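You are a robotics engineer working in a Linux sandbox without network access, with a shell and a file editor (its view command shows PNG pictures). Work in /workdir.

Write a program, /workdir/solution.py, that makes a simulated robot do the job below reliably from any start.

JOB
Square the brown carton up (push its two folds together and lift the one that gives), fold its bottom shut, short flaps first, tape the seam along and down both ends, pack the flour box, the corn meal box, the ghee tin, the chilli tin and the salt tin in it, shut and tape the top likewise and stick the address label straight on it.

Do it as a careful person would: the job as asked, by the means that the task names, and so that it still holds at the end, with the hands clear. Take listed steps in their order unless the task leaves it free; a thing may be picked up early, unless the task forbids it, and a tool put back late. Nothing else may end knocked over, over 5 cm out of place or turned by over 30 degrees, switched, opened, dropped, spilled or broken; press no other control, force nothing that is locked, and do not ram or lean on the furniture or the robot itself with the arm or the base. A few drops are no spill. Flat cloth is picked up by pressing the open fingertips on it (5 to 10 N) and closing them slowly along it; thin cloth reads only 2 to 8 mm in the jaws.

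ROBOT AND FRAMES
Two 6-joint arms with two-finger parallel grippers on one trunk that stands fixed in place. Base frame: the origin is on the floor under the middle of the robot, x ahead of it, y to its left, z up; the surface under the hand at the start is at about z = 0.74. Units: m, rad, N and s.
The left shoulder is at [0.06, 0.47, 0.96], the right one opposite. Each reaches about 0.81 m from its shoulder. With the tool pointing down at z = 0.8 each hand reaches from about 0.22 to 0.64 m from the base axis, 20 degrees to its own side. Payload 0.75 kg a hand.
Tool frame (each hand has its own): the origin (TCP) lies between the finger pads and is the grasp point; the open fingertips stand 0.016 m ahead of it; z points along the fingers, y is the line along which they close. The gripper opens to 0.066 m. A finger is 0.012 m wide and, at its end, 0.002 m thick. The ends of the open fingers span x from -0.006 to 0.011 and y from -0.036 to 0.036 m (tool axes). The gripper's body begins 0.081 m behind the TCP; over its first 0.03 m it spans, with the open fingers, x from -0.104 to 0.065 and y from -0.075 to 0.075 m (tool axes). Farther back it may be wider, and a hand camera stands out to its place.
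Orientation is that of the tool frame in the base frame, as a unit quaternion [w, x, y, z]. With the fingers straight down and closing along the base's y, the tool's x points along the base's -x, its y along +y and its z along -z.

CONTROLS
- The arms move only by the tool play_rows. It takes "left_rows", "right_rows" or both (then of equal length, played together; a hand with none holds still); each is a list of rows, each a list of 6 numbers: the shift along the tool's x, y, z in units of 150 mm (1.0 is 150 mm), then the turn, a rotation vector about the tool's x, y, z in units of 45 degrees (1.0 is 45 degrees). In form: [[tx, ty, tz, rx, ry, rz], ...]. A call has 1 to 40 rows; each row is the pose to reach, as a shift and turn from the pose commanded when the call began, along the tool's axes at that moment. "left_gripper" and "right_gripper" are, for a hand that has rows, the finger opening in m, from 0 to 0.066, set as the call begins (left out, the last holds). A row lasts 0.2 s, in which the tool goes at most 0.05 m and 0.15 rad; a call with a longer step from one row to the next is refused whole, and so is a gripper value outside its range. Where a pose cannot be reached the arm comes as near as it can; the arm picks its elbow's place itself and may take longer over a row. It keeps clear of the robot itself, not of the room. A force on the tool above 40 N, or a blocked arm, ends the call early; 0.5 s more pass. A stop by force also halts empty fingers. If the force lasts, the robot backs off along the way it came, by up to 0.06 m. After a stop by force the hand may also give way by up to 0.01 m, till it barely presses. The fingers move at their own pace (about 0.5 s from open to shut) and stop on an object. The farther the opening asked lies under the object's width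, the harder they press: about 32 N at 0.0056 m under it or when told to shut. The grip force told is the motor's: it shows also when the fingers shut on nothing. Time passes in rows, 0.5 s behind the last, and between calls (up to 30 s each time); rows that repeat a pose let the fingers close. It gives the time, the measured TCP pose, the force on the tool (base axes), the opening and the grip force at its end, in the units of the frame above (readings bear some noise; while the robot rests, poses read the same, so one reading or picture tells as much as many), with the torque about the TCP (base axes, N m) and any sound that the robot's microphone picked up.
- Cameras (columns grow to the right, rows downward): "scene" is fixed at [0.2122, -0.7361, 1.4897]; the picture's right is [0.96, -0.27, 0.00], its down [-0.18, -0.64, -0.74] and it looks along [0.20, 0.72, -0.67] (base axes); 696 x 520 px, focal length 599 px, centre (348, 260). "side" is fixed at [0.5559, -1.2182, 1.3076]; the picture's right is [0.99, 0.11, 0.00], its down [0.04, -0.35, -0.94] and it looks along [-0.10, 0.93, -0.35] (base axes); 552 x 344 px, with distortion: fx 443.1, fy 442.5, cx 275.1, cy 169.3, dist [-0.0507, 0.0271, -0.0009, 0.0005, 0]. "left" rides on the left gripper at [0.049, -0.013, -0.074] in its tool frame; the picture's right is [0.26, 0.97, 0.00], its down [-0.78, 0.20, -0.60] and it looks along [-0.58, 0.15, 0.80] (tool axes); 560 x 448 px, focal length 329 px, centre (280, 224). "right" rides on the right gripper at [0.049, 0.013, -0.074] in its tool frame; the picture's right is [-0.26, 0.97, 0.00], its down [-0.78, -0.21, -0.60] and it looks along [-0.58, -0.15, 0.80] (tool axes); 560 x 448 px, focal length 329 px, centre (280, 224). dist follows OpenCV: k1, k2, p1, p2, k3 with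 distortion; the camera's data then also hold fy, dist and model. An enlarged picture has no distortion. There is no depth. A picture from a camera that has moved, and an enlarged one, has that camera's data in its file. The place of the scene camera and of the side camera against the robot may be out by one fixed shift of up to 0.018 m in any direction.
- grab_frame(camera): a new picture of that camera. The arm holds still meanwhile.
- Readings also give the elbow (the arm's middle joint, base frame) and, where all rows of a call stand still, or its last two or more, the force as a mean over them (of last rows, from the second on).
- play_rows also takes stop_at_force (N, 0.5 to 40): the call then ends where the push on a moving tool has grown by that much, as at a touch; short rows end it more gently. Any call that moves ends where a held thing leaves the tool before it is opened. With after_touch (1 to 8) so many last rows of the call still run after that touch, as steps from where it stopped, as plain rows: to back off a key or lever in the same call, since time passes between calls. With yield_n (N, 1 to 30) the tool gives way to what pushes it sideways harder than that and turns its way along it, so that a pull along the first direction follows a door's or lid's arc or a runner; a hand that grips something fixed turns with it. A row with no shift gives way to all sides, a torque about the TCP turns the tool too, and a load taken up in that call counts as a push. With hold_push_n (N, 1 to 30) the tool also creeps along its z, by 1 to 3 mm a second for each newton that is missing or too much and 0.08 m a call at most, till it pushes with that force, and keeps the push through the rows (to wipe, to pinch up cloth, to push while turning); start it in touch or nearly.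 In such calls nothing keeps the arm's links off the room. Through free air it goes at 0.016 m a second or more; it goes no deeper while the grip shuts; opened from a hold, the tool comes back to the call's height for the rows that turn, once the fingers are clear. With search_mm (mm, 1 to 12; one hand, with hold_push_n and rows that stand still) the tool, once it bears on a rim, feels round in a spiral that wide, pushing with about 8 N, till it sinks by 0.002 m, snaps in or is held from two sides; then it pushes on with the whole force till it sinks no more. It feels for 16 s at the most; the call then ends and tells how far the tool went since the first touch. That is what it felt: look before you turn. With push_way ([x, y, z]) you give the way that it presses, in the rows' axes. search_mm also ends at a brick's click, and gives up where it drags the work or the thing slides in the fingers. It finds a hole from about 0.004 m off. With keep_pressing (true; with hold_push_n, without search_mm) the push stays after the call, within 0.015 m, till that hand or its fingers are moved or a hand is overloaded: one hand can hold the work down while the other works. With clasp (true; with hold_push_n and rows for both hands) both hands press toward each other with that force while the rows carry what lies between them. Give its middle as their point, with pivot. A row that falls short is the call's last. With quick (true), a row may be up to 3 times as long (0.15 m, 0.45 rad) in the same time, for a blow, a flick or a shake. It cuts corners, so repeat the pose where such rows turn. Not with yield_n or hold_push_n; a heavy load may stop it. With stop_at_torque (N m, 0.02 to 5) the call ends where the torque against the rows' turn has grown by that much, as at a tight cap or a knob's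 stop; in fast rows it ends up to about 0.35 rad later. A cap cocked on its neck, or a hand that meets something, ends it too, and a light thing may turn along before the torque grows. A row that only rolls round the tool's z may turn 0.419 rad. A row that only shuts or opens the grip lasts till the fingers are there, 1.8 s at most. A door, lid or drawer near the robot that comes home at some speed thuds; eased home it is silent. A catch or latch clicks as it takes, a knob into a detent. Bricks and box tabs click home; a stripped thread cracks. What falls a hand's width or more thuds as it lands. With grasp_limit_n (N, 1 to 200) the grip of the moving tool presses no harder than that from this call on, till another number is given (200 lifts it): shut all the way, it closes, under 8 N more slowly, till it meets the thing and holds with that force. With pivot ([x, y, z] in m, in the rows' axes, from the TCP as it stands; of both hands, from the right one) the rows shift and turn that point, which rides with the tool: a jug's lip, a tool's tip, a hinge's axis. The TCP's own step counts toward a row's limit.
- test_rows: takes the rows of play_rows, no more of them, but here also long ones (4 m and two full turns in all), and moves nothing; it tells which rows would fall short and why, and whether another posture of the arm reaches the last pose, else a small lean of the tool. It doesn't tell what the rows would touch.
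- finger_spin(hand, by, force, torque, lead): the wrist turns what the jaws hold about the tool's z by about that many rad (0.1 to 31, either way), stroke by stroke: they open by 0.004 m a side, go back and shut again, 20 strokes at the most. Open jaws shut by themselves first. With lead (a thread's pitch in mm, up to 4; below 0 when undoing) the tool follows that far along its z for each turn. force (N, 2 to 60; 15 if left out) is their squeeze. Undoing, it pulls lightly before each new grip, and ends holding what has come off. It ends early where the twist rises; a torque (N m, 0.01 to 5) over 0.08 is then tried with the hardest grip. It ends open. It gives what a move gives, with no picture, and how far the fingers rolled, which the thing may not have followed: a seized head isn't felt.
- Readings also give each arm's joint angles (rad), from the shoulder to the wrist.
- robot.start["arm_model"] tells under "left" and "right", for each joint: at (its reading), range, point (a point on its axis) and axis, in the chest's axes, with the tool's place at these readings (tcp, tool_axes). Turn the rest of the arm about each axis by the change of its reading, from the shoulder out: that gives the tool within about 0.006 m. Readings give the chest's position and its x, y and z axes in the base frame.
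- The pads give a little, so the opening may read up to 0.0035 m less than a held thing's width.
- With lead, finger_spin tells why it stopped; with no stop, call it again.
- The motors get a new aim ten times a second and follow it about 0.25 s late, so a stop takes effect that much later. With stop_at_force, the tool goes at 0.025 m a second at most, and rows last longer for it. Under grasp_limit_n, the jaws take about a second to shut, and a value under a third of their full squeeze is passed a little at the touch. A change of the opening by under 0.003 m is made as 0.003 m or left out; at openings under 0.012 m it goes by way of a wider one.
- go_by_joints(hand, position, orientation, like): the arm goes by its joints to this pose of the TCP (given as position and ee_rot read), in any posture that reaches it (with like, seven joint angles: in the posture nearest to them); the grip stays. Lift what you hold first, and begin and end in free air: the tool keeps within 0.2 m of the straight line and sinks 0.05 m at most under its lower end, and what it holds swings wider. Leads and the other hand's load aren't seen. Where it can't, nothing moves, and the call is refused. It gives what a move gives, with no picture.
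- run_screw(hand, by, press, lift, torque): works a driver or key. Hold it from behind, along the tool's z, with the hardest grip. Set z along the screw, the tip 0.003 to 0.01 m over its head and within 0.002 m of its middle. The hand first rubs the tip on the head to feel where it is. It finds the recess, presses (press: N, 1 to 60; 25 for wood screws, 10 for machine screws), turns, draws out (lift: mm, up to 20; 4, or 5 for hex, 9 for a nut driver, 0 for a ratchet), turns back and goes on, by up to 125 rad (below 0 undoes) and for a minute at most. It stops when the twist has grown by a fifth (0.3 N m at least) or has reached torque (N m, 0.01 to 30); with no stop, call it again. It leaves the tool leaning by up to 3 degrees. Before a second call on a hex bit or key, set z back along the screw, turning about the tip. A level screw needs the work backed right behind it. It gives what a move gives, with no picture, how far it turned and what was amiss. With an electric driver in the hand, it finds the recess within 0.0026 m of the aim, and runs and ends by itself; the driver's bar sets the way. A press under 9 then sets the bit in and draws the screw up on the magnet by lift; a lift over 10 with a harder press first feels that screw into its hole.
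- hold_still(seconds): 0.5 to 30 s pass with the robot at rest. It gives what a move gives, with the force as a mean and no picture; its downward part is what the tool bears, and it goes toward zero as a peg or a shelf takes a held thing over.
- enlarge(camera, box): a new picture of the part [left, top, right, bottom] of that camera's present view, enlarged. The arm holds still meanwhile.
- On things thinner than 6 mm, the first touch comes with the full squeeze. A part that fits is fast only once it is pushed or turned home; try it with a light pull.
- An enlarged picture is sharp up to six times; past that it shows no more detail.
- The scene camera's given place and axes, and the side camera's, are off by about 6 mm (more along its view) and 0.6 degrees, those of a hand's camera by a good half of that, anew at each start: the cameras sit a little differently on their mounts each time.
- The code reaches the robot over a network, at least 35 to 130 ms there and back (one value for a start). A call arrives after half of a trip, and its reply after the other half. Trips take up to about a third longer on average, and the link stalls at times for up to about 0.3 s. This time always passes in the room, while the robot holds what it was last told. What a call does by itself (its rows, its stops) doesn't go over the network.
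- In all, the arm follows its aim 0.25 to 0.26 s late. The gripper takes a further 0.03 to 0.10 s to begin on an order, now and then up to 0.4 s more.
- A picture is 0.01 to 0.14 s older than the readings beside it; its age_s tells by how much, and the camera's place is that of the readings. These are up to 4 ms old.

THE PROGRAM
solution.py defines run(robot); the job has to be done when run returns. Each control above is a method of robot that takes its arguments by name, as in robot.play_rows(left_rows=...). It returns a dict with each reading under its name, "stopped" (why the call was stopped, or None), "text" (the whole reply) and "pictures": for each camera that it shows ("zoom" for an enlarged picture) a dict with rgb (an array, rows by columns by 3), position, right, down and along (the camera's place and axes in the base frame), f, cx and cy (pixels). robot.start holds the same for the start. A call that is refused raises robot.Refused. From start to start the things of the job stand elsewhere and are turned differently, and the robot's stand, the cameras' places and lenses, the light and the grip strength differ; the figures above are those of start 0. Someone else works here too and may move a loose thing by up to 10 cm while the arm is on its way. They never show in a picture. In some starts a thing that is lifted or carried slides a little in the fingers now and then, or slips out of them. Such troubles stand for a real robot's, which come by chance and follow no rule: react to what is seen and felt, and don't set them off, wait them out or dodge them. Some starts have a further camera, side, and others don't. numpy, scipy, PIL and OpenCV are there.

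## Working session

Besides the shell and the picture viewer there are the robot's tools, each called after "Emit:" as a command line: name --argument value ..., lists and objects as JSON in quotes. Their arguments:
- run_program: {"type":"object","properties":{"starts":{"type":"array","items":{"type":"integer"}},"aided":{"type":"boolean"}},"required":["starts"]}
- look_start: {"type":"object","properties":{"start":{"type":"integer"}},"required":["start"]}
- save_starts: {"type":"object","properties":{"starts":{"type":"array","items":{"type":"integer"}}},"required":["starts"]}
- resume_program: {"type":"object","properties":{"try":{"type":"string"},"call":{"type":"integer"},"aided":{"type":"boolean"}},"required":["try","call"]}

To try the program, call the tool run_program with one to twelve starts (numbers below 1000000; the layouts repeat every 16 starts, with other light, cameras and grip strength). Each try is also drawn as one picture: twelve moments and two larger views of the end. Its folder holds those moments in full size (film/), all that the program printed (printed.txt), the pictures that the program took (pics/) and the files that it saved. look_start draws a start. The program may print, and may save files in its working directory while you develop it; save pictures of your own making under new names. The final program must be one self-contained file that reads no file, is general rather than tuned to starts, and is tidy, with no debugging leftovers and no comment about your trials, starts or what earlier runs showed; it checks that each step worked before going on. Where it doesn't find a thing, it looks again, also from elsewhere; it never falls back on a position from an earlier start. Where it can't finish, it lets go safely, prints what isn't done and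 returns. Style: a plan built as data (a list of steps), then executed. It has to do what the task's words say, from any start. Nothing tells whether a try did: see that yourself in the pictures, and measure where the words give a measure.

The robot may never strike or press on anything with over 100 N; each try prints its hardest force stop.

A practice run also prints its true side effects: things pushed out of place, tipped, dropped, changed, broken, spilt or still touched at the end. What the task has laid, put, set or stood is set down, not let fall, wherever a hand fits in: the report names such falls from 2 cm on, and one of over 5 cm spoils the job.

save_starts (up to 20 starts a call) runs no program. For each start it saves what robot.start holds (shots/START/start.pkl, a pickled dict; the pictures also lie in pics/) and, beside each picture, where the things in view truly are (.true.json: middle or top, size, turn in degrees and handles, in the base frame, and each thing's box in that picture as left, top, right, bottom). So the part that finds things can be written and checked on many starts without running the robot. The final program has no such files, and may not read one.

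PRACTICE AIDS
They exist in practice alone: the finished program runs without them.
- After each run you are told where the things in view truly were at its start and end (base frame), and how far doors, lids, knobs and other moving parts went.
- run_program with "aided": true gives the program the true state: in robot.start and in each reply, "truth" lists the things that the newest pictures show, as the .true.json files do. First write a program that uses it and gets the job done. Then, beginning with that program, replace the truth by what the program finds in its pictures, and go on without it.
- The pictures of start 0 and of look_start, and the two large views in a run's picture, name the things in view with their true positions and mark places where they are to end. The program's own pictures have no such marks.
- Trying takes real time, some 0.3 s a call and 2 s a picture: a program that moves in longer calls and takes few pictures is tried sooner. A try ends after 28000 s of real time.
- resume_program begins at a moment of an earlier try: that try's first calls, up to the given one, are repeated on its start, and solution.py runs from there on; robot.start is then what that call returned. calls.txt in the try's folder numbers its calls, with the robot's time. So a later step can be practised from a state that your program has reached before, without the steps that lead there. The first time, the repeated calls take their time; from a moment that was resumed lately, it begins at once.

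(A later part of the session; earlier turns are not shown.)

```bash
cd /workdir/dev; cat poses.py plan.py dbg.py
```

```text
# ---------------------------------------------------------------- where the hands go on the carton
#
# The flat carton's frame has x toward the fold that gives. The box's frame stands on the table, with x along the
# seam toward its near end and y toward the right arm. Flap angles are in degrees from upright, inward.

HIGH, LOW = 0.1788, 0.105
ROLLER = np.array([0.141, -0.050, 0.0])
LABEL_ASIDE = 0.031
HOOK = 0.016


def folds_shift(angle):
    """How far the flat carton is pushed along by the time its short walls have risen to this angle."""
    return 0.1425 * (1 - math.cos(rad(min(angle, 90)))) * np.interp(angle, [25, 60], [0, 1])


def behind_fold(angle, out=0.0, up=0.0):
    """The left hand behind the fold that stays down, with the short walls at this angle."""
    z, lean = np.interp(angle, [25, 35, 88], [0.003, 0.005, 0.011]), np.interp(angle, [35, 88], [14, 48])
    return tip([folds_shift(angle) - 0.185 - out, 0, z + up], axes(slant(lean, X), x=-X))


def on_fold(angle, out=0.0, up=0.0, lean=13):
    """The right hand with one fingertip at the hinge of the fold that gives and the other on top of it."""
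    lean = np.interp(angle, [10, 45, 100, 137], [lean, 30, 30, 15])
    across = slant(90 + lean, -X)
    hinge = np.array([0.03 + folds_shift(angle) + SHORT * math.cos(rad(angle)) + out, 0, BOARD + SHORT * math.sin(rad(angle)) + up])
    return tip(hinge + HOOK / 2 * across, axes(slant(lean, -X), y=across))


def at_tube(side, away):
    """A hand against a short wall of the open tube, where it is well above the table before and after standing it up."""
    up = unit(UP - Y)
    return tip([side * (0.1086 + away), -0.04, 0.145], axes(-side * X - 0.25 * up, x=-up))


def by_flap(out, top, angle, radius, off):
    """The point at radius from a flap's hinge and off its outer face; out is the way that its wall faces."""
    t, short = rad(angle), abs(out[0]) > 0.5
    hinge = (top - 0.006) * UP + LONG / 2 * out if short else (top - 0.0025) * UP + SHORT / 2 * out
    return hinge + radius * (math.cos(t) * UP - math.sin(t) * out) + off * (math.sin(t) * UP + math.cos(t) * out)


def outward(kind, side):
    return side * X if kind == "short" else -side * Y


def bottom_flap(kind, side, angle, off=0.005):
    """A hand on the outside of a bottom flap."""
    out = outward(kind, side)
    if kind == "short":
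        R = axes(slant(np.interp(angle, [0, 60, 90, 130], [35, 30, 15, 8]), -out), y=X)
        return tip(by_flap(out, HIGH, angle, np.interp(angle, [0, 90, 130], [0.06, 0.047, 0.04]), off), R)
    return tip(by_flap(out, HIGH, angle, np.interp(angle, [30, 90], [0.064, 0.05]), off), axes(slant(50, -out), x=out))


def top_hand(kind, side, angle):
    """How a hand is turned, and how far it keeps aside, at a top flap."""
    out = outward(kind, side)
    if kind == "long":
        return axes(slant(np.interp(angle, [-12, 20, 70], [0, 20, 28]), -out), x=out), 0.032 * side * X
    if side > 0:
        return axes(slant(np.interp(angle, [-12, 10, 120], [5, 25, 15]), -X), x=-Y), -0.01 * Y
    return axes(unit(slant(22, -Y) + 0.1 * X), x=Y), -0.01 * Y


def top_flap(kind, side, angle, off=0.005):
    """A hand on the outside of a top flap."""
    out, (R, aside) = outward(kind, side), top_hand(kind, side, angle)
    if angle > 0:
        return tip(by_flap(out, LOW, angle, np.interp(angle, [30, 90], [0.062, 0.05 if kind == "long" else 0.045]), off) + aside, R)
    return tip(by_flap(out, LOW, angle, FLAP, 0) - 0.019 * UP + (off + 0.003) * out + aside, R)


def inside_flap(kind, side, angle, off=0.004):
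    """A hand on the inside of a top flap."""
    out, (R, aside) = outward(kind, side), top_hand(kind, side, 20)
    if kind == "long":
        R, aside = axes(slant(28, -out), x=out), 0 * X
        off += max(0, 0.017 * math.tan(rad(28 + angle)))
    return tip(by_flap(out, LOW, angle, np.interp(-angle, [90, 125], [0.06, 0.055]), -off) + aside, R)


def over_seam(top, z, s=0.035):
    """The left hand astride the seam, on both long flaps."""
    return tip([s, 0, top + z], axes(slant(20, -X), x=X))


def beside_seam(top, z):
    """The left hand on its own side of the lid, out of the gun's way."""
    return tip([0, -0.05, top + z], axes(slant(48, Y), x=-Y))


def presser(yaw, s, z):
    """The left hand with its fingertips on the far short flap and its body over the near one; yaw is the box's."""
    toward = heading(rad(146) - yaw + math.pi)
    return tip([s, -0.055, LOW - 0.006 + z], axes(slant(46, toward), x=np.cross(toward, UP)))


def at_side(side, away, z):
    """A hand that comes from above against a long wall."""
    return tip([0, -side * (0.0816 + away), z], axes(slant(30, side * Y), x=-side * Y))


def at_wall(side, away):
    """A hand that lies level against a long wall while the bottom is up."""
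    T = tip([0, -side * (0.0786 + away), 0], axes(slant(87, side * Y), x=-UP))
    return shifted(swung(T, np.zeros(3), Y, rad(45)), [0.035, 0, 0.145])


def on_gun(lean, x, z):
    """The right hand on the handle, in the frame of the gun: x toward the roller, z through the roll's hub."""
    return tip([x, -0.0167, z], axes(slant(lean, X), y=-Y))


def gun_at(top, s, z, pitch, yaw=0, aside=0, tilt=11):
    """The gun with its roller at s along the seam and z over the lid, its handle pitched toward the near end and tilted to the right."""
    R = rotm(X, -rad(tilt)) @ rotm(UP, rad(yaw)) @ rotm(Y, rad(pitch)) @ np.column_stack([-UP, -X, Y])
    return pose(np.array([s, aside, top + z]) - R @ ROLLER, R)


def on_far_end(z, off=0.0):
    return -0.122 - off, z, np.interp(z, [-0.06, -0.01], [-4, 4]), 0, 0.004


def on_seam(s, off=0.0):
    return s, 0.016 + off, 11, 0, -0.002


def on_near_end(z, off=0.0):
    return 0.124 + off, z, 55, 12, -0.006, 6


def laying(angle, z=0.0):
    """The right hand with the label's near end, while its far end is on the lid and it slopes at this angle."""
    return tip([-0.057 + 0.104 * math.cos(rad(angle)), LABEL_ASIDE, LOW + 0.104 * math.sin(rad(angle)) + z], axes(slant(48, -X), y=-UP))


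def on_lid(s, z, aside=0.0):
    """A hand that presses on the label."""
    return tip([s, LABEL_ASIDE + aside, LOW + z], axes(slant(12, -Y), x=Y))


def both_hands(poses):
    return poses(1), poses(-1)


def lying(shear):
    """The box's frame, in that of the open tube, such that its short walls are where the hands take the tube's."""
    R = np.column_stack([-X, -UP, -Y])
    return pose([0.04 * math.tan(shear), 0, 0.0786 * math.cos(shear)] - R @ [0, 0, 0.1275], R)


def on_end(angle, height):
    """The box's frame, in the one that it had bottom up, when tipped over its far end with its middle at this height."""
    return pose(height * UP, rotm(Y, -rad(angle))) @ pose(-0.1 * UP)


def grip_of(name, lean):
    """The tool's pose on one of the goods, whose x axis points to the wrist's side."""
    return tip([0, 0, THINGS[name].size[2] - 0.019], axes(slant(lean, -X), x=X))


ON_LONG_FLAP = tip([0, -0.0768, HIGH + 0.045], axes(slant(35, -X), y=-Y))
ON_SHORT_FLAP = tip([0.105, 0, 0.03], axes(-slant(35, Y), y=-X))
ON_LABEL = tip([-0.047, 0, 0], axes(slant(52, X), y=-UP))
OVERTURNED = pose(HIGH * UP, rotm(Y, math.pi))
ON_HANDLE, SAGGED = on_gun(16, -0.042, -0.012), on_gun(54.5, -0.036, -0.009)
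BEFORE_THE_FAR_END = (-0.15, 0.05, 8, 0, 0.035)
GUN_PLACES = [BEFORE_THE_FAR_END, on_far_end(-0.07, 0.015), on_far_end(-0.01), (-0.124, 0.022, 8), on_seam(-0.086, 0.016), on_seam(0.116, 0.008),
              on_near_end(0.02, 0.008), on_near_end(-0.046, 0.018)]
SLOTS = [(level([-0.058, 0.031, 0.0072], rad(-40)), 15), (level([-0.058, -0.035, 0.0072], rad(40)), 15), (level([-0.008, 0, 0.0072], 0), 15),
         (level([0.053, 0, 0.0072], rad(90)), 0), (level([0.053, 0, 0.0492], rad(90)), 0)]

SQUARING = Work([behind_fold(2, 0.01), behind_fold(90), shifted(lying(0) @ at_tube(1, 0.035), 0.07 * X)],
                [on_fold(2, 0.007), on_fold(94), on_fold(137), shifted(lying(0) @ at_tube(-1, 0.035), 0.07 * X)], rim_points(0.36, 0.26), 0.085)
SHUTTING = Work(*both_hands(lambda side: [bottom_flap("short", side, a) for a in (0, 90, 150)] + [at_tube(side, 0.04)] + [ON_LONG_FLAP] * (side > 0)),
                rim_points(0.22, 0.17), 0.09)
TAPING = {top: Work([over_seam(top, 0.06), beside_seam(top, 0)], [gun_at(top, *place) @ SAGGED for place in GUN_PLACES],
                    np.vstack([rim_points(0.217, 0.157), [-0.2, 0, top]]), 0.055, True) for top in (HIGH, LOW)}
TAPING[HIGH].left.extend([bottom_flap("long", 1, 90), at_wall(1, 0.035), on_end(90, 0.1086) @ at_wall(1, 0.02)])
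TAPING[HIGH].right.extend([bottom_flap("long", -1, 90), at_wall(-1, 0.035), on_end(90, 0.1086) @ at_wall(-1, 0.04)])
PACKING = Work(*both_hands(lambda side: [place(kind, side, a) for kind in ("long", "short")
                                         for place, a in ((inside_flap, 0), (inside_flap, -102), (top_flap, -55), (top_flap, 90))]
                           + [shifted(F @ grip_of("ghee tin", lean), 0.13 * UP) for F, lean in SLOTS if side > 0]
                           + [OVERTURNED @ ON_SHORT_FLAP] * (side < 0)),
               np.vstack([rim_points(0.217, 0.157), rim_points(0.37, 0.15, 0.085), rim_points(0.21, 0.31, 0.085)]), 0.075)
LABELLING = Work([], [laying(50, 0.05), laying(0), on_lid(-0.05, 0.03), on_lid(0.05, 0.03)], rim_points(0.217, 0.157), 0.05)


# ---------------------------------------------------------------- the plan

def flaps(long=(-90, 120), short=(-90, 120)):
    """A check that the upper flaps, as last measured, lie within these ranges of angles."""
    return lambda job: all(low < angle < high for angle, (low, high) in zip(job.flaps, (long, long, short, short)))


def let_go(job):
    """Put the tape gun back, take the hands off whatever they touch, and park them."""
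    if job.has_gun and holds_gun(job):
        job.move({job.R: shifted(job.R.aim, max(TABLE + 0.3 - job.R.tips[2], 0) * UP)}, step=0.02)
        put_gun_back(job)
    for arm in job.arms:
        arm.hold(None)
        job.move({arm: arm.aim}, grips={arm: min(arm.gap + 0.015, 0.066)}, rest=2)
        job.move({arm: above(arm, arm.aim, max(TABLE + 0.28 - arm.tips[2], 0))}, step=0.02)
    job.park()


Step = collections.namedtuple("Step", "name act worked tries")
PLAN = [
    Step("find the carton", calibrate, lambda job: job.box is not None, 3),
    Step("find the other things", survey, lambda job: len(job.spots) == len(THINGS), 1),
    Step("make room", make_room, lambda job: not in_the_way(job, -0.01), 2),
    Step("square the carton up", square_up, lambda job: abs(job.shear) < rad(28), 5),
    Step("stand it bottom up", stand_up, lambda job: job.flaps is not None, 3),
    Step("fold the bottom's short flaps", fold_bottom_short, flaps(short=(50, 120)), 3),
    Step("fold the bottom's long flaps", fold_bottom_long, flaps(long=(30, 100), short=(50, 120)), 3),
    Step("tape the bottom", tape_bottom, taped, 3),
    Step("tip the box onto its end", tip_over, lambda job: job.tipped, 3),
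    Step("stand it on its bottom", set_upright, lambda job: job.upright, 3),
    Step("open its top wide", open_wide, flaps(long=(-90, -30), short=(-90, -30)), 3),
    Step("pack the goods", pack, lambda job: len(job.packed) == len(GOODS), 1),
    Step("fold the top's short flaps", fold_top_short, flaps(short=(20, 120)), 3),
    Step("fold the top's long flaps", fold_top_long, flaps(long=(25, 100), short=(20, 120)), 3),
    Step("tape the top", tape_top, taped, 3),
    Step("stick the label on", stick_label, labelled, 1),
]


def carry_out(job, step):
    for attempt in range(step.tries):
        job.attempt = attempt
        step.act(job)
        if step.worked(job):
            return
        log("   CHECK FAILED", step.name)  #D
    raise Trouble("it did not come out right")


def run(robot):
    job, to_do = Job(robot), list(PLAN)
    try:
        while to_do:
            carry_out(job, to_do[0])
            to_do.pop(0)
        job.park()
    except (Trouble, robot.Refused) as trouble:
        with contextlib.suppress(Trouble, robot.Refused):
            let_go(job)
        print(f"Stopped: {trouble}. Not done: {'; '.join(step.name for step in to_do) or 'park the hands'}.")

# ---------------------------------------------------------------- development aids
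import sys, builtins, traceback, pickle, json, time, glob
np.set_printoptions(precision=3, suppress=True, linewidth=200)
VERBOSE, WATCH = False, {}
_logf, TRUTH, COUNT, JOB = [], {}, [0], []
def log(*a, **k):
    if not _logf: _logf.append(open("log.txt", "w"))
    builtins.print(*a, file=_logf[0], flush=True, **k)
def mm(v):
    return str(np.round(np.asarray(v) * 1000).astype(int).tolist()).replace(", ", ",")
def watch_wall(elbow, T):
    for kind, v in (("elbow", elbow[1] - 0.53), ("hand", at(T, HAND)[:, 1].max() - JOB[0].L.wall + 0.003)):
        if v > 0:
            key = kind + " " + "/".join([f.name for f in traceback.extract_stack()[-7:-2] if f.name not in ("move", "ready", "carry_out", "run", "<listcomp>")])
            WATCH[key] = max(WATCH.get(key, (0,)), (v, mm(T[:3, 3])))
def true(name):
    return TRUTH.get(name, (0, None))[1]
def fresh():
    return {n: t for n, (c, t) in TRUTH.items() if c == COUNT[0]}
def state(tag=""):
    out = []
    for n, t in fresh().items():
        if n == "brown carton": out.append(f"C{mm(t['centre'])} y{t['yaw']:.0f} t{t['tilt']}")
        elif "carton" in n and "now" in t:
            w = n.split()[2:]
            if w[0] in ("back", "right") and w[1] == "wall": continue
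            out.append((w[0][0].upper() + ("" if w[1] == "wall" else w[1][0])) + f"={t['now']:.0f}")
    log("   ", tag, " ".join(sorted(out)))
def brief(tag="", arms="LR", st=True):
    job = JOB[0]
    s = str(tag)
    for a in [getattr(job, c) for c in arms]:
        s += f" {a.name[0].upper()} lag={mm(a.lag)} g={a.gap*1000:.1f}"
    state(s) if st else log("   ", s)
def check_flat(job):
    c = true("brown carton")
    if c: log("   flat off by", mm(job.box[:2, 3] - (np.array(c["centre"]) + 0.075 * heading(rad(c["yaw"])))[:2]), round(deg(wrap(yaw_of(job.box) - rad(c["yaw"]))), 1))
def true_box():
    cs, ys = [], []
    for n, t in fresh().items():
        if "carton" in n and "flap" in n and abs(t["axis"][2]) < 0.3:
            p, a = np.array(t["pivot"]), unit(t["axis"]); short = "left" in n or "right" in n
            inward = np.cross(a, UP if p[2] > (0.79 if JOB[0].upright else 0.866) else -UP)
            cs.append(p + (0.105 if short else 0.075) * inward)
            if not short: ys.append(math.atan2(a[1], a[0]))
    if "brown carton" in fresh(): ys = [rad(true("brown carton")["yaw"])]
    return level([*np.mean(cs, 0)[:2], TABLE], ys[0]) if cs and ys else None
FIXED = {}
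def snap(cam, p=None, r=0.2):
    robot = JOB[0].robot
    if p is None: return robot.grab_frame(camera=cam)
    if cam not in FIXED: FIXED[cam] = robot.start.get("pictures", {}).get(cam) or robot.grab_frame(camera=cam)["pictures"][cam]
    P = FIXED[cam]; d = np.asarray(p) - P["position"]; z = d @ P["along"]
    u = P["cx"] + P["f"] * (d @ P["right"]) / z, P["cy"] + P["f"] * (d @ P["down"]) / z; k = P["f"] * r / z
    H, W = P["rgb"].shape[:2]
    robot.enlarge(camera=cam, box=[int(v) for v in (max(0, u[0] - k * W / H), max(0, u[1] - k), min(W, u[0] + k * W / H), min(H, u[1] + k))])
def both(p, r=0.2):
    snap("scene", p, r); snap("side", p, r)
class Proxy:
    def __init__(s, robot):
        s.r, s.start, s.Refused = robot, robot.start, robot.Refused; s.note(robot.start)
    def note(s, r):
        for t in r.get("truth") or []: TRUTH[t["name"]] = (COUNT[0], t)
        if r.get("heard"): log("      heard", r["heard"], r.get("clock"))
        if r.get("stopped"): log("      STOPPED", r["stopped"][:110], r.get("clock"))
        for k in r:
            if k not in ("stopped", "text", "clock", "truth", "pictures", "chest position", "chest axes", "arm_model", "heard", "taken") and not k.startswith(("left_", "right_", "stop", "hardest")) and "joints allow" not in k and "times" not in k and "hardest" not in k:
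                log("      NOTE", k, str(r[k])[:150])
    def __getattr__(s, name):
        def call(**k):
            r = getattr(s.r, name)(**k); COUNT[0] += 1; s.note(r); return r
        return call
def run(robot):
    first, stop = globals().get("FIRST", 0), globals().get("STOP", 99)
    proxy = Proxy(robot)
    if globals().get("RESUME"):
        f = open(glob.glob(f"/workdir/runs/{RESUME}*/states.pkl")[0], "rb"); S = []
        while True:
            try: S.append(pickle.load(f))
            except EOFError: break
        first, clock, COUNT[0], arms, d, old = min(S, key=lambda s: abs(s[1] - robot.start["clock"]))
        if int(RESUME[:3]) <= 106:
            first += first > 8
            if d.get("gun_home") is not None: d["gun_home"] = shifted(d["gun_home"], -0.029 * UP)
        log("resumed at step", first, clock, robot.start["clock"])
        for n, v in old.items(): TRUTH.setdefault(n, v)
        job = Job.__new__(Job); job.sounds, job.packed, job.gun_home, job.flaps, job.has_gun = "", set(), None, None, False; job.__dict__.update(d); job.robot = proxy
        job.L, job.R = job.arms = tuple(Arm.__new__(Arm) for _ in arms)
        for a, v in zip(job.arms, arms): a.wall = max(d.get("left", 0), 0.62); a.__dict__.update(v)
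        job.took(robot.start)
    else:
        job = Job(proxy)
    JOB.append(job)
    if "dry_hook" in globals(): robot.bot = job; dry_hook(job); first = FIRST
    out, shots = open("states.pkl", "wb"), open("views.pkl", "wb")
    pickle.dump([a.__dict__ for a in job.arms], shots); nview = [0]
    plain = Job.view
    def view(s, arm):
        v = plain(s, arm)
        pickle.dump(dict(n=nview[0], step=now[0], arm=arm.name, rgb=cv2.imencode(".png", v.rgb)[1].tobytes(), f=v.f, centre=v.centre, reading=v.reading, q=v.q, mount=v.mount, gap=arm.gap,
                         offset=arm.offset, lens=arm.lens, truth={n: t for n, (c, t) in TRUTH.items()}, fresh=list(fresh())), shots); shots.flush()
        v.n = nview[0]; nview[0] += 1
        return v
    Job.view = view; now = [0]
    try:
        for i, step in enumerate(PLAN + [Step("park", Job.park, lambda job: True, 1)]):
            if i < first: continue
            pickle.dump((i, job.last["clock"], COUNT[0], [a.__dict__ for a in job.arms], {k: v for k, v in job.__dict__.items() if k not in ("robot", "L", "R", "arms", "last", "views")}, TRUTH), out); out.flush()
            log(f"== {i} {step.name} (call {COUNT[0]}, {job.last['clock']:.0f} s, view {nview[0]})"); now[0] = i
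            if i > stop: break
            if "views" not in job.__dict__ and job.flaps is not None: job.views = [job.view(a) for a in job.arms]
            WATCH.clear(); carry_out(job, step)
            for k, v in WATCH.items(): log("   WALL?", k, mm(v[0]), v[1])
        if "after" in globals(): after(job)
    except Exception:
        log("EXC", [(f.name, f.lineno) for f in traceback.extract_tb(sys.exc_info()[2])][1:], repr(sys.exc_info()[1])); builtins.print("EXC", [f.name for f in traceback.extract_tb(sys.exc_info()[2])][1:], sys.exc_info()[1])
def check_spot(job, name):
    t = true({"tape gun": "red tape gun", "label": "address label"}.get(name, name)); F = job.spots[name]
    if t: log("   spot", name, mm(F[:2, 3]), "off", mm(F[:2, 3] - t["centre"][:2]), "" if "tin" in name else round(deg(wrap(yaw_of(F) - rad(t["yaw"]) - (name != "tape gun") * math.pi / 2, math.pi)), 1))
def check_box(job):
    B = true_box()
    if B is not None: log("   box off by", mm(job.box[:2, 3] - B[:2, 3]), round(deg(wrap(yaw_of(job.box) - yaw_of(B), math.pi)), 1))
    state()
def true_gun(G):
    t = fresh().get("red tape gun")
    if not t: return None
    c, h = np.array(t["centre"]), np.array(t["handles"][0]); d = unit(c - h); found = []
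    for a in np.arange(-20, 20, 0.25):
        z = rotm(d, rad(a)) @ unit(G[:3, 2] - d * (d @ G[:3, 2])); x = rotm(z, -math.atan2(0.0167, 0.0937)) @ d
        cost = ((deg(math.acos(z[2])) - t["tilt"]) / 0.8) ** 2 + (deg(wrap(math.atan2(x[1], x[0]) - rad(t["yaw"]))) / (0.5 + 0.7 / max(math.hypot(*x[:2]), 0.01))) ** 2 + (a / 3) ** 2
        found.append((cost, a, z, x))
    _, _, z, x = min(found, key=lambda f: f[:2])
    return pose(c, axes(z, x=x))
def check_gun(job, H):
    if globals().get("GUNVIEWS"): job.view(job.R)
    G = job.R.T @ inv(H); T = true_gun(G)
    if T is not None: D = inv(G) @ T; log("   gun in hand: handle off", mm(at(D, [-0.04, -0.0167, 0]) - [-0.04, -0.0167, 0]), "roller off", mm(at(D, ROLLER) - ROLLER), "turn", np.degrees(rotvec(D[:3, :3])).round(1), "gap", mm(job.R.gap))
def check_roller(job, top, place):
    if globals().get("GUNVIEWS"): job.view(job.R)
    G = job.R.T @ inv(job.grip); T = true_gun(G); B = true_box(); x = ""
    if T is not None and B is not None:
        B = level(B[:3, 3], yaw_of(job.box) + wrap(yaw_of(B) - yaw_of(job.box), math.pi)); T = inv(B) @ T
        x = f"true {mm(at(T, ROLLER) - top * UP)} axis {np.round(T[:3, 2], 2)} phi {deg(math.atan2(-T[0, 0], -T[2, 0])):.0f} box {mm(at(inv(job.box), B[:3, 3])[:2])} {deg(yaw_of(inv(job.box) @ B)):.1f}"
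    log("     ", mm(place[:2]), mm(at(inv(job.box) @ G, ROLLER) - top * UP), mm(job.R.gap), x, "F", round(np.linalg.norm(job.last["right_contact_force"])))
def check_label(job, tag):
    t = fresh().get("address label"); B = true_box()
    if t: log("   label", tag, mm(at(inv(job.box), t["centre"])), round(deg(wrap(rad(t["yaw"] + 90) - yaw_of(job.box), math.pi)), 1), "tilt", t["tilt"], t["foot_top_z"], "in hand", mm(at(inv(job.R.T), t["centre"])), "lag", mm(job.R.lag), "gap", job.R.gap)
```

```bash
cd /workdir/dev; cat j3.py j4.py j5.py
```

```text
# ---------------------------------------------------------------- tape

def gun_poses(job, F):
    """The right hand's way to the handle of the gun that lies at F, and up from there."""
    T = shifted(F, 0.029 * UP) @ ON_HANDLE
    return [above(job.R, T, 0.2), backed(T, 0.06), T, above(job.R, T, 0.28)]


def handy(job, F, then):
    """Whether the right arm can take the gun at F and go on to the poses then without turning its wrist over."""
    poses = [job.R.drawn_in(T) for T in gun_poses(job, F) + then]
    return any(job.R.room(q, poses) > 0.08 for q in job.R.postures(poses[0]))


def turn_gun(job, F, then):
    """Slide the gun, with the hand the other way round on its handle, from F to its place, turned so that it lies handy."""
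    R = job.R
    goals = [job.gun_home @ level([0, 0, 0], rad(turn)) for turn in (0, -8, -16, -24, 8, 16, 24)]
    job.gun_home = next((G for G in goals if handy(job, G, then)), None)
    if job.gun_home is None:
        raise Trouble("the tape gun lies out of the hand's range")
    way = [gun_poses(job, blend(F, job.gun_home, s))[2] @ level([0, 0, 0], math.pi) for s in np.linspace(0, 1, 4)]
    job.ready(R, [above(R, way[0], 0.15)] + way)
    job.move({R: above(R, way[0], 0.05)}, grips={R: 0.066})
    job.settle(R)
    job.move({R: way[0]}, step=0.012)
    job.move({}, grips={R: 0}, rest=4, grasp_limit_n=200)
    job.move({R: way}, step=0.01, turn=0.06, rest=1)
    job.move({}, grips={R: 0.055}, rest=2)
    job.move({R: above(R, way[-1], 0.2)})
    job.spots["tape gun"] = job.gun_home


def take_gun(job, then):
    """Take the tape gun by its handle, in a posture that suits the poses then, and lift it."""
    R = job.R
    for _ in range(8):
        F = seek(job, "tape gun")
        if job.gun_home is None or not job.has_gun and apart(F, job.gun_home)[0] > 0.04:
            job.gun_home = F
        if not handy(job, F, then):
            turn_gun(job, F, then)
            continue
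        job.ready(R, gun_poses(job, F) + then)
        job.move({R: gun_poses(job, F)[1]}, grips={R: 0.055})
        seen = track("tape gun", job.view(R), F)
        _, _, T, lifted = gun_poses(job, F if seen is None else seen)
        if seen is not None:
            job.spots["tape gun"] = seen
            job.settle(R)
            job.move({R: [backed(T, 0.04), T]}, step=0.012)
            job.move({}, grips={R: 0}, rest=4, grasp_limit_n=200)
            job.move({}, grips={R: 0}, rest=4, grasp_limit_n=11)
            brief("shut", "R", False); check_gun(job, ON_HANDLE)  #D
            if holds_gun(job):
                job.has_gun = True
                grip_gun(job, SAGGED)
                if not job.move({R: [shifted(T, 0.12 * UP), lifted]}, step=0.02) and holds_gun(job):
                    job.move({}, grips={R: 0}, rest=3, grasp_limit_n=200)
                    log("      grip force", job.last["right_gripper_force"])  #D
                    R.trim = np.zeros(3)
                    check_gun(job, SAGGED)  #D
                    return
                R.hold(None)
        job.move({}, grips={R: 0.066}, rest=2)
        job.move({R: lifted})
    raise Trouble("the tape gun could not be picked up")


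def holds_gun(job):
    return 0.017 < job.R.gap < 0.027


def grip_gun(job, H):
    """Note that the right hand is at H in the gun's frame."""
    job.grip = H
    job.R.hold(4.0, at(inv(H), [0.025, 0, -0.004]), at(inv(H), ROLLER))


def put_gun_back(job):
    """Lay the gun down where it was taken: its head touches first, and the handle turns back in the fingers."""
    R, T = job.R, gun_poses(job, job.gun_home)[2]
    R.trim = np.zeros(3)
    job.move({R: [above(R, shifted(T, -0.03 * Y), 0.28), shifted(T, 0.12 * UP)]})
    job.settle(R)
    job.move({R: shifted(T, 0.02 * UP)}, step=0.012)
    R.hold(None)
    job.move({R: T}, step=0.006, rest=1)
    brief("gun down", "R", False); check_gun(job, ON_HANDLE)  #D
    job.move({}, grips={R: 0.045}, rest=2)
    job.move({R: [shifted(T, 0.05 * UP), above(R, T, 0.25)]})
    job.move({}, grips={R: 0.066})
    job.spots["tape gun"], job.has_gun = job.gun_home, False
    check_spot(job, "tape gun")  #D


class Snag(Trouble):
    """The tape gun did not run as it should."""


def run_gun(job, top, places, along=0, up=0, step=0.007):
    """Lead the gun through places (see gun_at), pushing along the seam and upward. Returns what was heard."""
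    B, R = job.box, job.R
    stopped = job.move({R: [B @ gun_at(top, *place) @ job.grip for place in places]}, pushes={R: along * B[:3, 0] + up * UP}, step=step)
    check_roller(job, top, places[-1])  #D
    behind = (at(R.aim, R.contact) - at(R.T, R.contact)) @ B[:3, 0]
    if stopped or not holds_gun(job) or up and behind > 0.022:
        raise Snag
    return job.listen()


def rips(sounds):
    """How often the tape was heard to unroll before it snapped."""
    return sounds.split("snap")[0].count("rip")


def line_up(job, top):
    """Learn how the gun hangs in the fingers, from where the left camera sees its roller against the seam."""
    B, view = job.box @ pose(top * UP), job.view(job.L)
    roller = at(inv(B) @ job.R.T @ inv(job.grip), ROLLER)
    ys = np.arange(-0.09, 0.0901, 0.001)
    across = lambda image, *ends: view.sample(image, view.pixels(at(B, np.linspace(*ends, 20)[:, None] + ys[:, None] * Y))).mean(0)
    lid = np.log(across(view.light, -0.065 * X, -0.035 * X) + 0.05)
    line = (np.minimum(np.roll(lid, 4), np.roll(lid, -4)) - lid) * (np.abs(ys) < 0.02)
    seam = ys[np.argmax(line)] * (line.max() > 0.15)
    band = across((2 * view.colour("orange") - 1) * (1 - view.hidden), *(roller * [1, 0, 1] + [0.01, 0, z] for z in (-0.004, 0.016)))
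    match = np.convolve(band, np.r_[-np.ones(6), np.ones(49), -np.ones(6)] / 61, "same")
    miss = ys[np.argmax(match)] - seam - roller[1]
    log("      line up: seam", mm(seam), round(line.max(), 2), "roller", mm(ys[np.argmax(match)] - seam), "miss", mm(miss), round(match.max(), 2), "view", view.n)  #D
    if match.max() < 0.1:
        raise Snag
    grip_gun(job, swung(job.grip, job.grip[:3, 3], Y, miss / 0.18))


def up_the_far_end(job, top):
    """Roll the tape up to the edge, whose height shows by where it takes; it rips for each finger's breadth that it sticks."""
    run_gun(job, top, [BEFORE_THE_FAR_END], step=0.03)
    for force in (6, 6.8, 5.3):
        for _ in range(2):
            run_gun(job, top, [on_far_end(0.022, 0.015)], step=0.015)
            line_up(job, top)
        run_gun(job, top, [on_far_end(-0.066, 0.015)], step=0.02)
        job.settle(job.R)
        z, heard = -0.07, []
        while z < np.clip(heard[0] + 0.036 if heard else 0, -0.016, 0.002):
            z += 0.004
            *before, after = run_gun(job, top, [on_far_end(z)], force).split("snap")
            heard = heard * (not before) + [z] * ("rip" in after)
        run_gun(job, top, [on_far_end(z, 0.002)])
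        job.edge = z
        if len(heard) > 2:
            break
    return len(heard) > 1


def onto_the_lid(job, top):
    """Lift the roller over the far edge and roll it on till the tape holds the flaps."""
    run_gun(job, top, [(-0.124, 0.026, 8), on_seam(-0.088, 0.016)])
    line_up(job, top)
    sounds = (run_gun(job, top, [on_seam(-0.088, 0.01)]) + run_gun(job, top, [on_seam(-0.088)], 0, -6, 0.004)
              + run_gun(job, top, [on_seam(-0.06)], 0, -6, 0.005))
    return "snap" not in sounds and rips(sounds)


def along_the_seam(job, top):
    """Move the left hand off the seam, which the tape now holds, and roll on to the near edge."""
    L, B = job.L, job.box
    job.move({L: B @ over_seam(top, 0.01)}, rest=1)
    job.move({L: [B @ over_seam(top, 0.03, 0.06), B @ over_seam(top, 0.07, 0.12), B @ shifted(over_seam(top, 0.08, 0.12), -0.16 * Y)]})
    job.ready(L, [B @ shifted(beside_seam(top, 0.06), -0.04 * Y), B @ beside_seam(top, 0)])
    job.move({L: B @ beside_seam(top, 0.03)}, grips={L: 0.05})
    job.move({L: B @ beside_seam(top, 0.004)}, pushes={L: -16 * UP}, step=0.01)
    brief("beside", "L"); check_box(job)  #D
    stretches = (run_gun(job, top, [on_seam(s)], 0, -6, 0.005) for s in (-0.004, 0.052, 0.11))
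    return all("snap" not in sounds and rips(sounds) for sounds in stretches)


def down_the_near_end(job, top):
    """Lift the roller over the near edge and roll it down the wall."""
    run_gun(job, top, [on_seam(0.116, 0.008)])
    run_gun(job, top, [on_near_end(0.02, 0.008), on_near_end(job.edge - 0.002, 0.012)], step=0.012)
    job.settle(job.R)
    sounds = "".join(run_gun(job, top, [on_near_end(job.edge - 0.002)], -force) for force in (2, 3.5, 5, 6))
    return rips(sounds + run_gun(job, top, [on_near_end(job.edge - 0.04)], -6, 0, 0.002)) > 1


def hold_flaps(job, top):
    """Press both long flaps down, with the left hand's fingers astride the seam."""
    L, B = job.L, job.box
    job.ready(L, [B @ over_seam(top, 0.1), B @ over_seam(top, 0)])
    job.move({L: B @ over_seam(top, 0.07)}, grips={L: 0.066})
    job.settle(L)
    job.move({L: B @ over_seam(top, 0.013)}, pushes={L: -8 * UP}, step=0.01)
    job.move({}, grips={L: 0.035}, pushes={L: -8 * UP}, rest=1)
    job.move({L: B @ over_seam(top, 0.004)}, pushes={L: -20 * UP}, step=0.01, rest=1)
    brief("pressed", "L"); check_box(job)  #D


def tape(job, top):
    """Hold the long flaps down, run the gun up the far end, along the seam and down the near end, and pull it off there."""
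    L, R = job.L, job.R
    box = watch_box(job, job.views[0])
    take_gun(job, [job.box @ gun_at(top, *place) @ SAGGED for place in GUN_PLACES])
    right = box()[:3, 1]
    hold_flaps(job, top)
    job.listen()
    job.unbroken = False
    with contextlib.suppress(Snag):
        job.unbroken = all(stroke(job, top) for stroke in (up_the_far_end, onto_the_lid, along_the_seam, down_the_near_end))
    off = shifted(R.aim, -0.003 * R.push)
    job.move({R: off}, step=0.008)
    job.move({R: [shifted(off, 0.13 * right + 0.02 * UP), shifted(off, 0.2 * right + 0.15 * UP)]}, step=0.02)
    brief("away", "R"); check_gun(job, SAGGED)  #D
    job.move({L: shifted(L.aim, 0.006 * UP)})
    job.move({L: [shifted(L.aim, 0.04 * UP), shifted(L.aim, 0.09 * UP - 0.1 * right)]}, grips={L: 0.066})
    put_gun_back(job)


def taped(job):
    """Whether the tape was heard to come off in one piece from end to end, and is seen all along the seam, redder than the board."""
    top, seen = LOW if job.upright else HIGH, False
    points = np.array([np.linspace([-0.095, y, top], [0.095, y, top], 20) for y in (-0.008, 0.008)])
    for view in job.views:
        left, middle, right = (view.sample(view.warm, view.pixels(at(job.box, points + aside * Y))) for aside in (-0.052, 0, 0.052))
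        seen |= middle > np.maximum(left, right) + 0.1
    log("   taped?", job.unbroken, seen.mean(1), job.flaps.round())  #D
    return job.unbroken and seen.mean(1).min() > 0.88 and job.flaps[:2].min() > 70


def tape_bottom(job):
    shift_box(job, "bottom", TAPING[HIGH])
    tape(job, HIGH)
    measure_box(job, job.box, 90, 90)


def tape_top(job):
    shift_box(job, "top", TAPING[LOW])
    tape(job, LOW)
    measure_box(job, job.box, 90, 90)


# ---------------------------------------------------------------- turning over and packing

def measure_on_end(job, B):
    shape = lambda v: placed(carton([math.pi / 2] * 4, [0] * 4, v[3], rotm(Y, -math.pi / 2)))(v)
    measure(job, shape, values_of(B) + [0], [0.03, 0.03, 0.15, 0.04], 0.2)


def tip_over(job):
    """Tip the box onto its far end between both hands."""
    shift_box(job, "bottom", TAPING[HIGH])
    B = job.box
    way = [B @ on_end(angle, height) for angle, height in ((0, 0.1), (0, 0.125), (20, 0.15), (45, 0.16), (70, 0.15), (90, 0.125), (90, 0.1086))]
    job.tipped = clasp(job, at_wall, way, 0.042)
    if job.tipped:
        measure_on_end(job, shifted(B, -0.0275 * B[:3, 0]))
    else:
        measure_box(job, B, 90, 90)


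def set_upright(job):
    """Take the box by a flap and bring it from its end onto its bottom."""
    B, goal = job.box, job.sites["packing"]
    E = shifted(B, 0.0275 * B[:3, 0]) @ on_end(90, 0.1086)
    job.park(job.L)
    job.upright = carry_by_flap(job, job.R, ON_SHORT_FLAP, [E] + tumbling(E, goal @ OVERTURNED, 0.0894))
    if job.upright:
        measure_box(job, goal, 0, 0)
    else:
        measure_on_end(job, B)


def splay(job, kind):
    """Bend a pair of the top's flaps outward, so that they leave room for the hand."""
    B, arms = job.box, job.arms
    place = lambda arm, angle, off=0.004: B @ inside_flap(kind, arm.side, angle, off)
    normal = lambda arm, angle: B[:3, :3] @ slant(90 + min(angle, -22), outward(kind, arm.side))
    for arm in arms:
        job.ready(arm, [shifted(place(arm, 0, 0.028), 0.07 * UP)] + [place(arm, a) for a in (0, -45, -102)])
    job.move({arm: place(arm, 0, 0.028) for arm in arms}, grips={arm: 0.05 * (kind == "long") for arm in arms})
    job.settle(*arms)
    follow(job, arms, [(-angle, more) for angle, more in FOLDING + [(102, 0)]], place, normal)
    job.move({arm: [place(arm, -80), place(arm, -50, 0.015), shifted(place(arm, -40, 0.02), 0.1 * UP)] for arm in arms}, step=0.02)
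    job.move({}, grips={arm: 0.066 for arm in arms})
    state("off")  #D


def open_wide(job):
    shift_box(job, "packing", PACKING)
    if job.flaps[:2].max() > -35:
        splay(job, "long")
        measure_box(job, job.box, -53, job.flaps[2:].mean())
    if job.flaps[2:].max() > -35:
        splay(job, "short")
        measure_box(job, job.box, -53, -53)


def pack(job):
    """Stand the tins in the far half of the box, and lay the two boxes, one on the other, in its near half."""
    R, B = job.R, job.box
    job.ready(R, [R.gaze(np.array([max(B[0, 3] - 0.08, 0.25), B[1, 3] - 0.33, TABLE + 0.4]), B[:3, 3] + 0.08 * UP)])
    box = watch_box(job, job.view(R))
    boxes = sorted(GOODS[:2], key=lambda name: np.linalg.norm(job.spots[name][:3, 3] - job.L.shoulder))
    for name, (slot, lean) in zip([*GOODS[2:], *boxes], SLOTS):
        if job.spots[name][0, 3] < PLATFORM + 0.09:
            rim = at(job.box, rim_points(0.33, 0.27))
            set_aside(job, name, rim, rim)
        transfer(job, name, lambda F: box() @ slot, lean, 0.2)
        check_spot(job, name)  #D
        if shows(name, job.view(job.L), job.spots[name]):
            job.packed.add(name)
    measure_box(job, job.box, -53, -53)


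SHUTTING_TOP = [(-50, 0), (-36, 1), (-22, 1), (-8, 1), (4, 0), (16, 0), (28, 0), (40, 0), (52, 0), (64, 0), (77, 0), (90, 0)]


def come_behind(job, arms, kind, gap):
    """Bring hands to the outside of splayed top flaps. Returns where they are to be, by angle."""
    B = job.box
    place = lambda arm, angle, off=0.005: B @ top_flap(kind, arm.side, angle, off)
    for arm in arms:
        job.ready(arm, [above(arm, place(arm, -56, 0.025), 0.1)] + [place(arm, a) for a in (-56, 0, 45, 95)])
    job.move({arm: place(arm, -56, 0.025) for arm in arms}, grips={arm: gap for arm in arms}, rest=1)
    job.settle(*arms)
    return place


def leave_flaps(job, place):
    job.move({arm: [place(arm, 70), place(arm, 40, 0.02), shifted(place(arm, 30, 0.03), 0.1 * UP)] for arm in job.arms}, step=0.02)
    job.move({}, grips={arm: 0.066 for arm in job.arms})
    state("off")  #D


def fold_top_short(job):
    push = inward(job.box, "short")
    place = come_behind(job, job.arms, "short", 0)
    force = follow(job, job.arms, SHUTTING_TOP + [(97, 0)], place, push)
    follow(job, [job.R], [(110, 0), (125, 0)], place, push, force)
    job.wait(10)
    leave_flaps(job, place)
    measure_box(job, job.box, -53, 60)


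def hold_short_flaps(job):
    """Press both short flaps down with the left hand. Returns its way off them."""
    L, B = job.L, job.box
    press = lambda s, z: B @ presser(yaw_of(B), s, z)
    job.ready(L, [press(-0.046, 0.12), press(-0.046, 0.04), press(-0.046, -0.02)])
    job.move({L: press(-0.046, 0.052)}, grips={L: 0})
    job.settle(L)
    for s, z, force in ((-0.046, 0.025, 2), (-0.046, 0.01, 5), (-0.048, -0.004, 7), (-0.05, -0.01, 9)):
        job.move({L: press(s, z)}, pushes={L: -force * UP}, step=0.01)
    brief("presser", "L")  #D
    return [shifted(press(-0.05, 0.02), -0.005 * B[:3, 1]), shifted(press(-0.05, 0.12), -0.04 * B[:3, 1])]


def fold_top_long(job):
    """Hold the short flaps down while the right long flap comes over them, then fold the left one."""
    L, R, B = job.L, job.R, job.box
    push = inward(B, "long")
    job.ready(R, [B @ shifted(top_flap("long", -1, -56, 0.025), 0.1 * UP)])
    way_off = hold_short_flaps(job) if job.flaps[:2].max() < 0 else [L.aim]
    place = come_behind(job, [R], "long", 0.04)
    force = follow(job, [R], SHUTTING_TOP[:5] + [(14, 0), (24, 0), (33, 0), (42, 0)], place, push)
    job.move({L: way_off}, step=0.015)
    follow(job, [R], SHUTTING_TOP[8:], place, push, force)
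    job.move({}, pushes={R: -12 * UP})
    come_behind(job, [L], "long", 0.04)
    follow(job, [L], SHUTTING_TOP + [(90, 0)], place, push)
    job.wait(10)
    leave_flaps(job, place)
    measure_box(job, B, 45, 90)


# ---------------------------------------------------------------- the label

def take_label(job):
    """Pinch the label's free end and peel it off its feeder."""
    R = job.R
    F = seek(job, "label")
    F = level([*F[:2, 3], TABLE + 0.075], wrap(yaw_of(F), math.pi))
    T = F @ ON_LABEL
    raised = F @ tip([-0.035, 0, 0.16], axes(slant(82, X), y=-UP))
    job.ready(R, [backed(T, 0.07), T, shifted(T, 0.04 * UP), raised])
    job.move({R: backed(T, 0.03)}, grips={R: 0.035})
    job.settle(R)
    job.move({R: T}, step=0.01)
    job.move({}, grips={R: 0}, rest=4, grasp_limit_n=200)
    check_label(job, "shut")  #D
    job.move({R: shifted(T, 0.03 * UP + 0.005 * F[:3, 0])}, step=0.005)
    job.move({R: raised}, step=0.012)
    check_label(job, "up")  #D


def stick_label(job):
    """Lay the label on the lid, far end first, and press it on all over."""
    shift_box(job, "label", LABELLING)
    R, B = job.R, job.box
    job.park(job.L)
    take_label(job)
    job.ready(R, [B @ laying(50, 0.08), B @ laying(50), B @ laying(25), B @ laying(0)])
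    job.move({R: B @ laying(50, 0.02)})
    job.settle(R)
    check_label(job, "over")  #D
    job.move({R: [B @ laying(angle) for angle in (50, 38, 25, 12)]}, step=0.008)
    job.move({R: B @ laying(0, 0.004)}, pushes={R: -2 * UP}, step=0.008)
    check_label(job, "laid")  #D
    job.move({R: shifted(R.aim, 0.002 * UP)}, grips={R: 0.012}, rest=2)
    job.move({R: shifted(R.aim, 0.03 * B[:3, 0] + 0.006 * UP)}, step=0.006)
    job.move({R: shifted(R.aim, 0.02 * B[:3, 0] + 0.07 * UP)})
    check_label(job, "off")  #D
    job.ready(R, [B @ on_lid(-0.043, 0.06), B @ on_lid(0.043, 0)])
    job.move({R: B @ on_lid(-0.043, 0.025)}, grips={R: 0.02})
    job.settle(R)
    for s in (-0.043, -0.014, 0.014, 0.043):
        job.move({R: B @ on_lid(s, 0.02)})
        job.move({R: B @ on_lid(s, 0)}, pushes={R: -8 * UP}, step=0.008, rest=2)
        check_label(job, f"pressed {s}")  #D
        job.move({R: B @ on_lid(s, 0.02)}, step=0.012)
    job.move({R: B @ on_lid(0.043, 0.15)}, grips={R: 0.066})
    measure_box(job, B, 90, 90)
    check_label(job, "end")  #D


def labelled(job):
    """Whether the last pictures show the label lying on the lid, along the seam."""
    views = [seen_as("label", view)[0] for view in job.views]
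    masks = [ramp(-view.warm, -0.3, -0.15) for view in views]
    B, shape = job.box, placed([slab([0, 0, LOW], [0.114, 0.076, 0.0004])])
    x, share, n = fit(shape, values_of(shifted(B, LABEL_ASIDE * B[:3, 1])), [0.02, 0.02, 0.2], views, masks, (14, 10, 7, 5, 4))
    log("   labelled?", mm(at(inv(B), [*x[:2], TABLE])), round(deg(wrap(x[2] - yaw_of(B))), 1), round(share, 2), n)  #D
    return share > 0.45 and abs(wrap(x[2] - yaw_of(B))) < rad(10)
```

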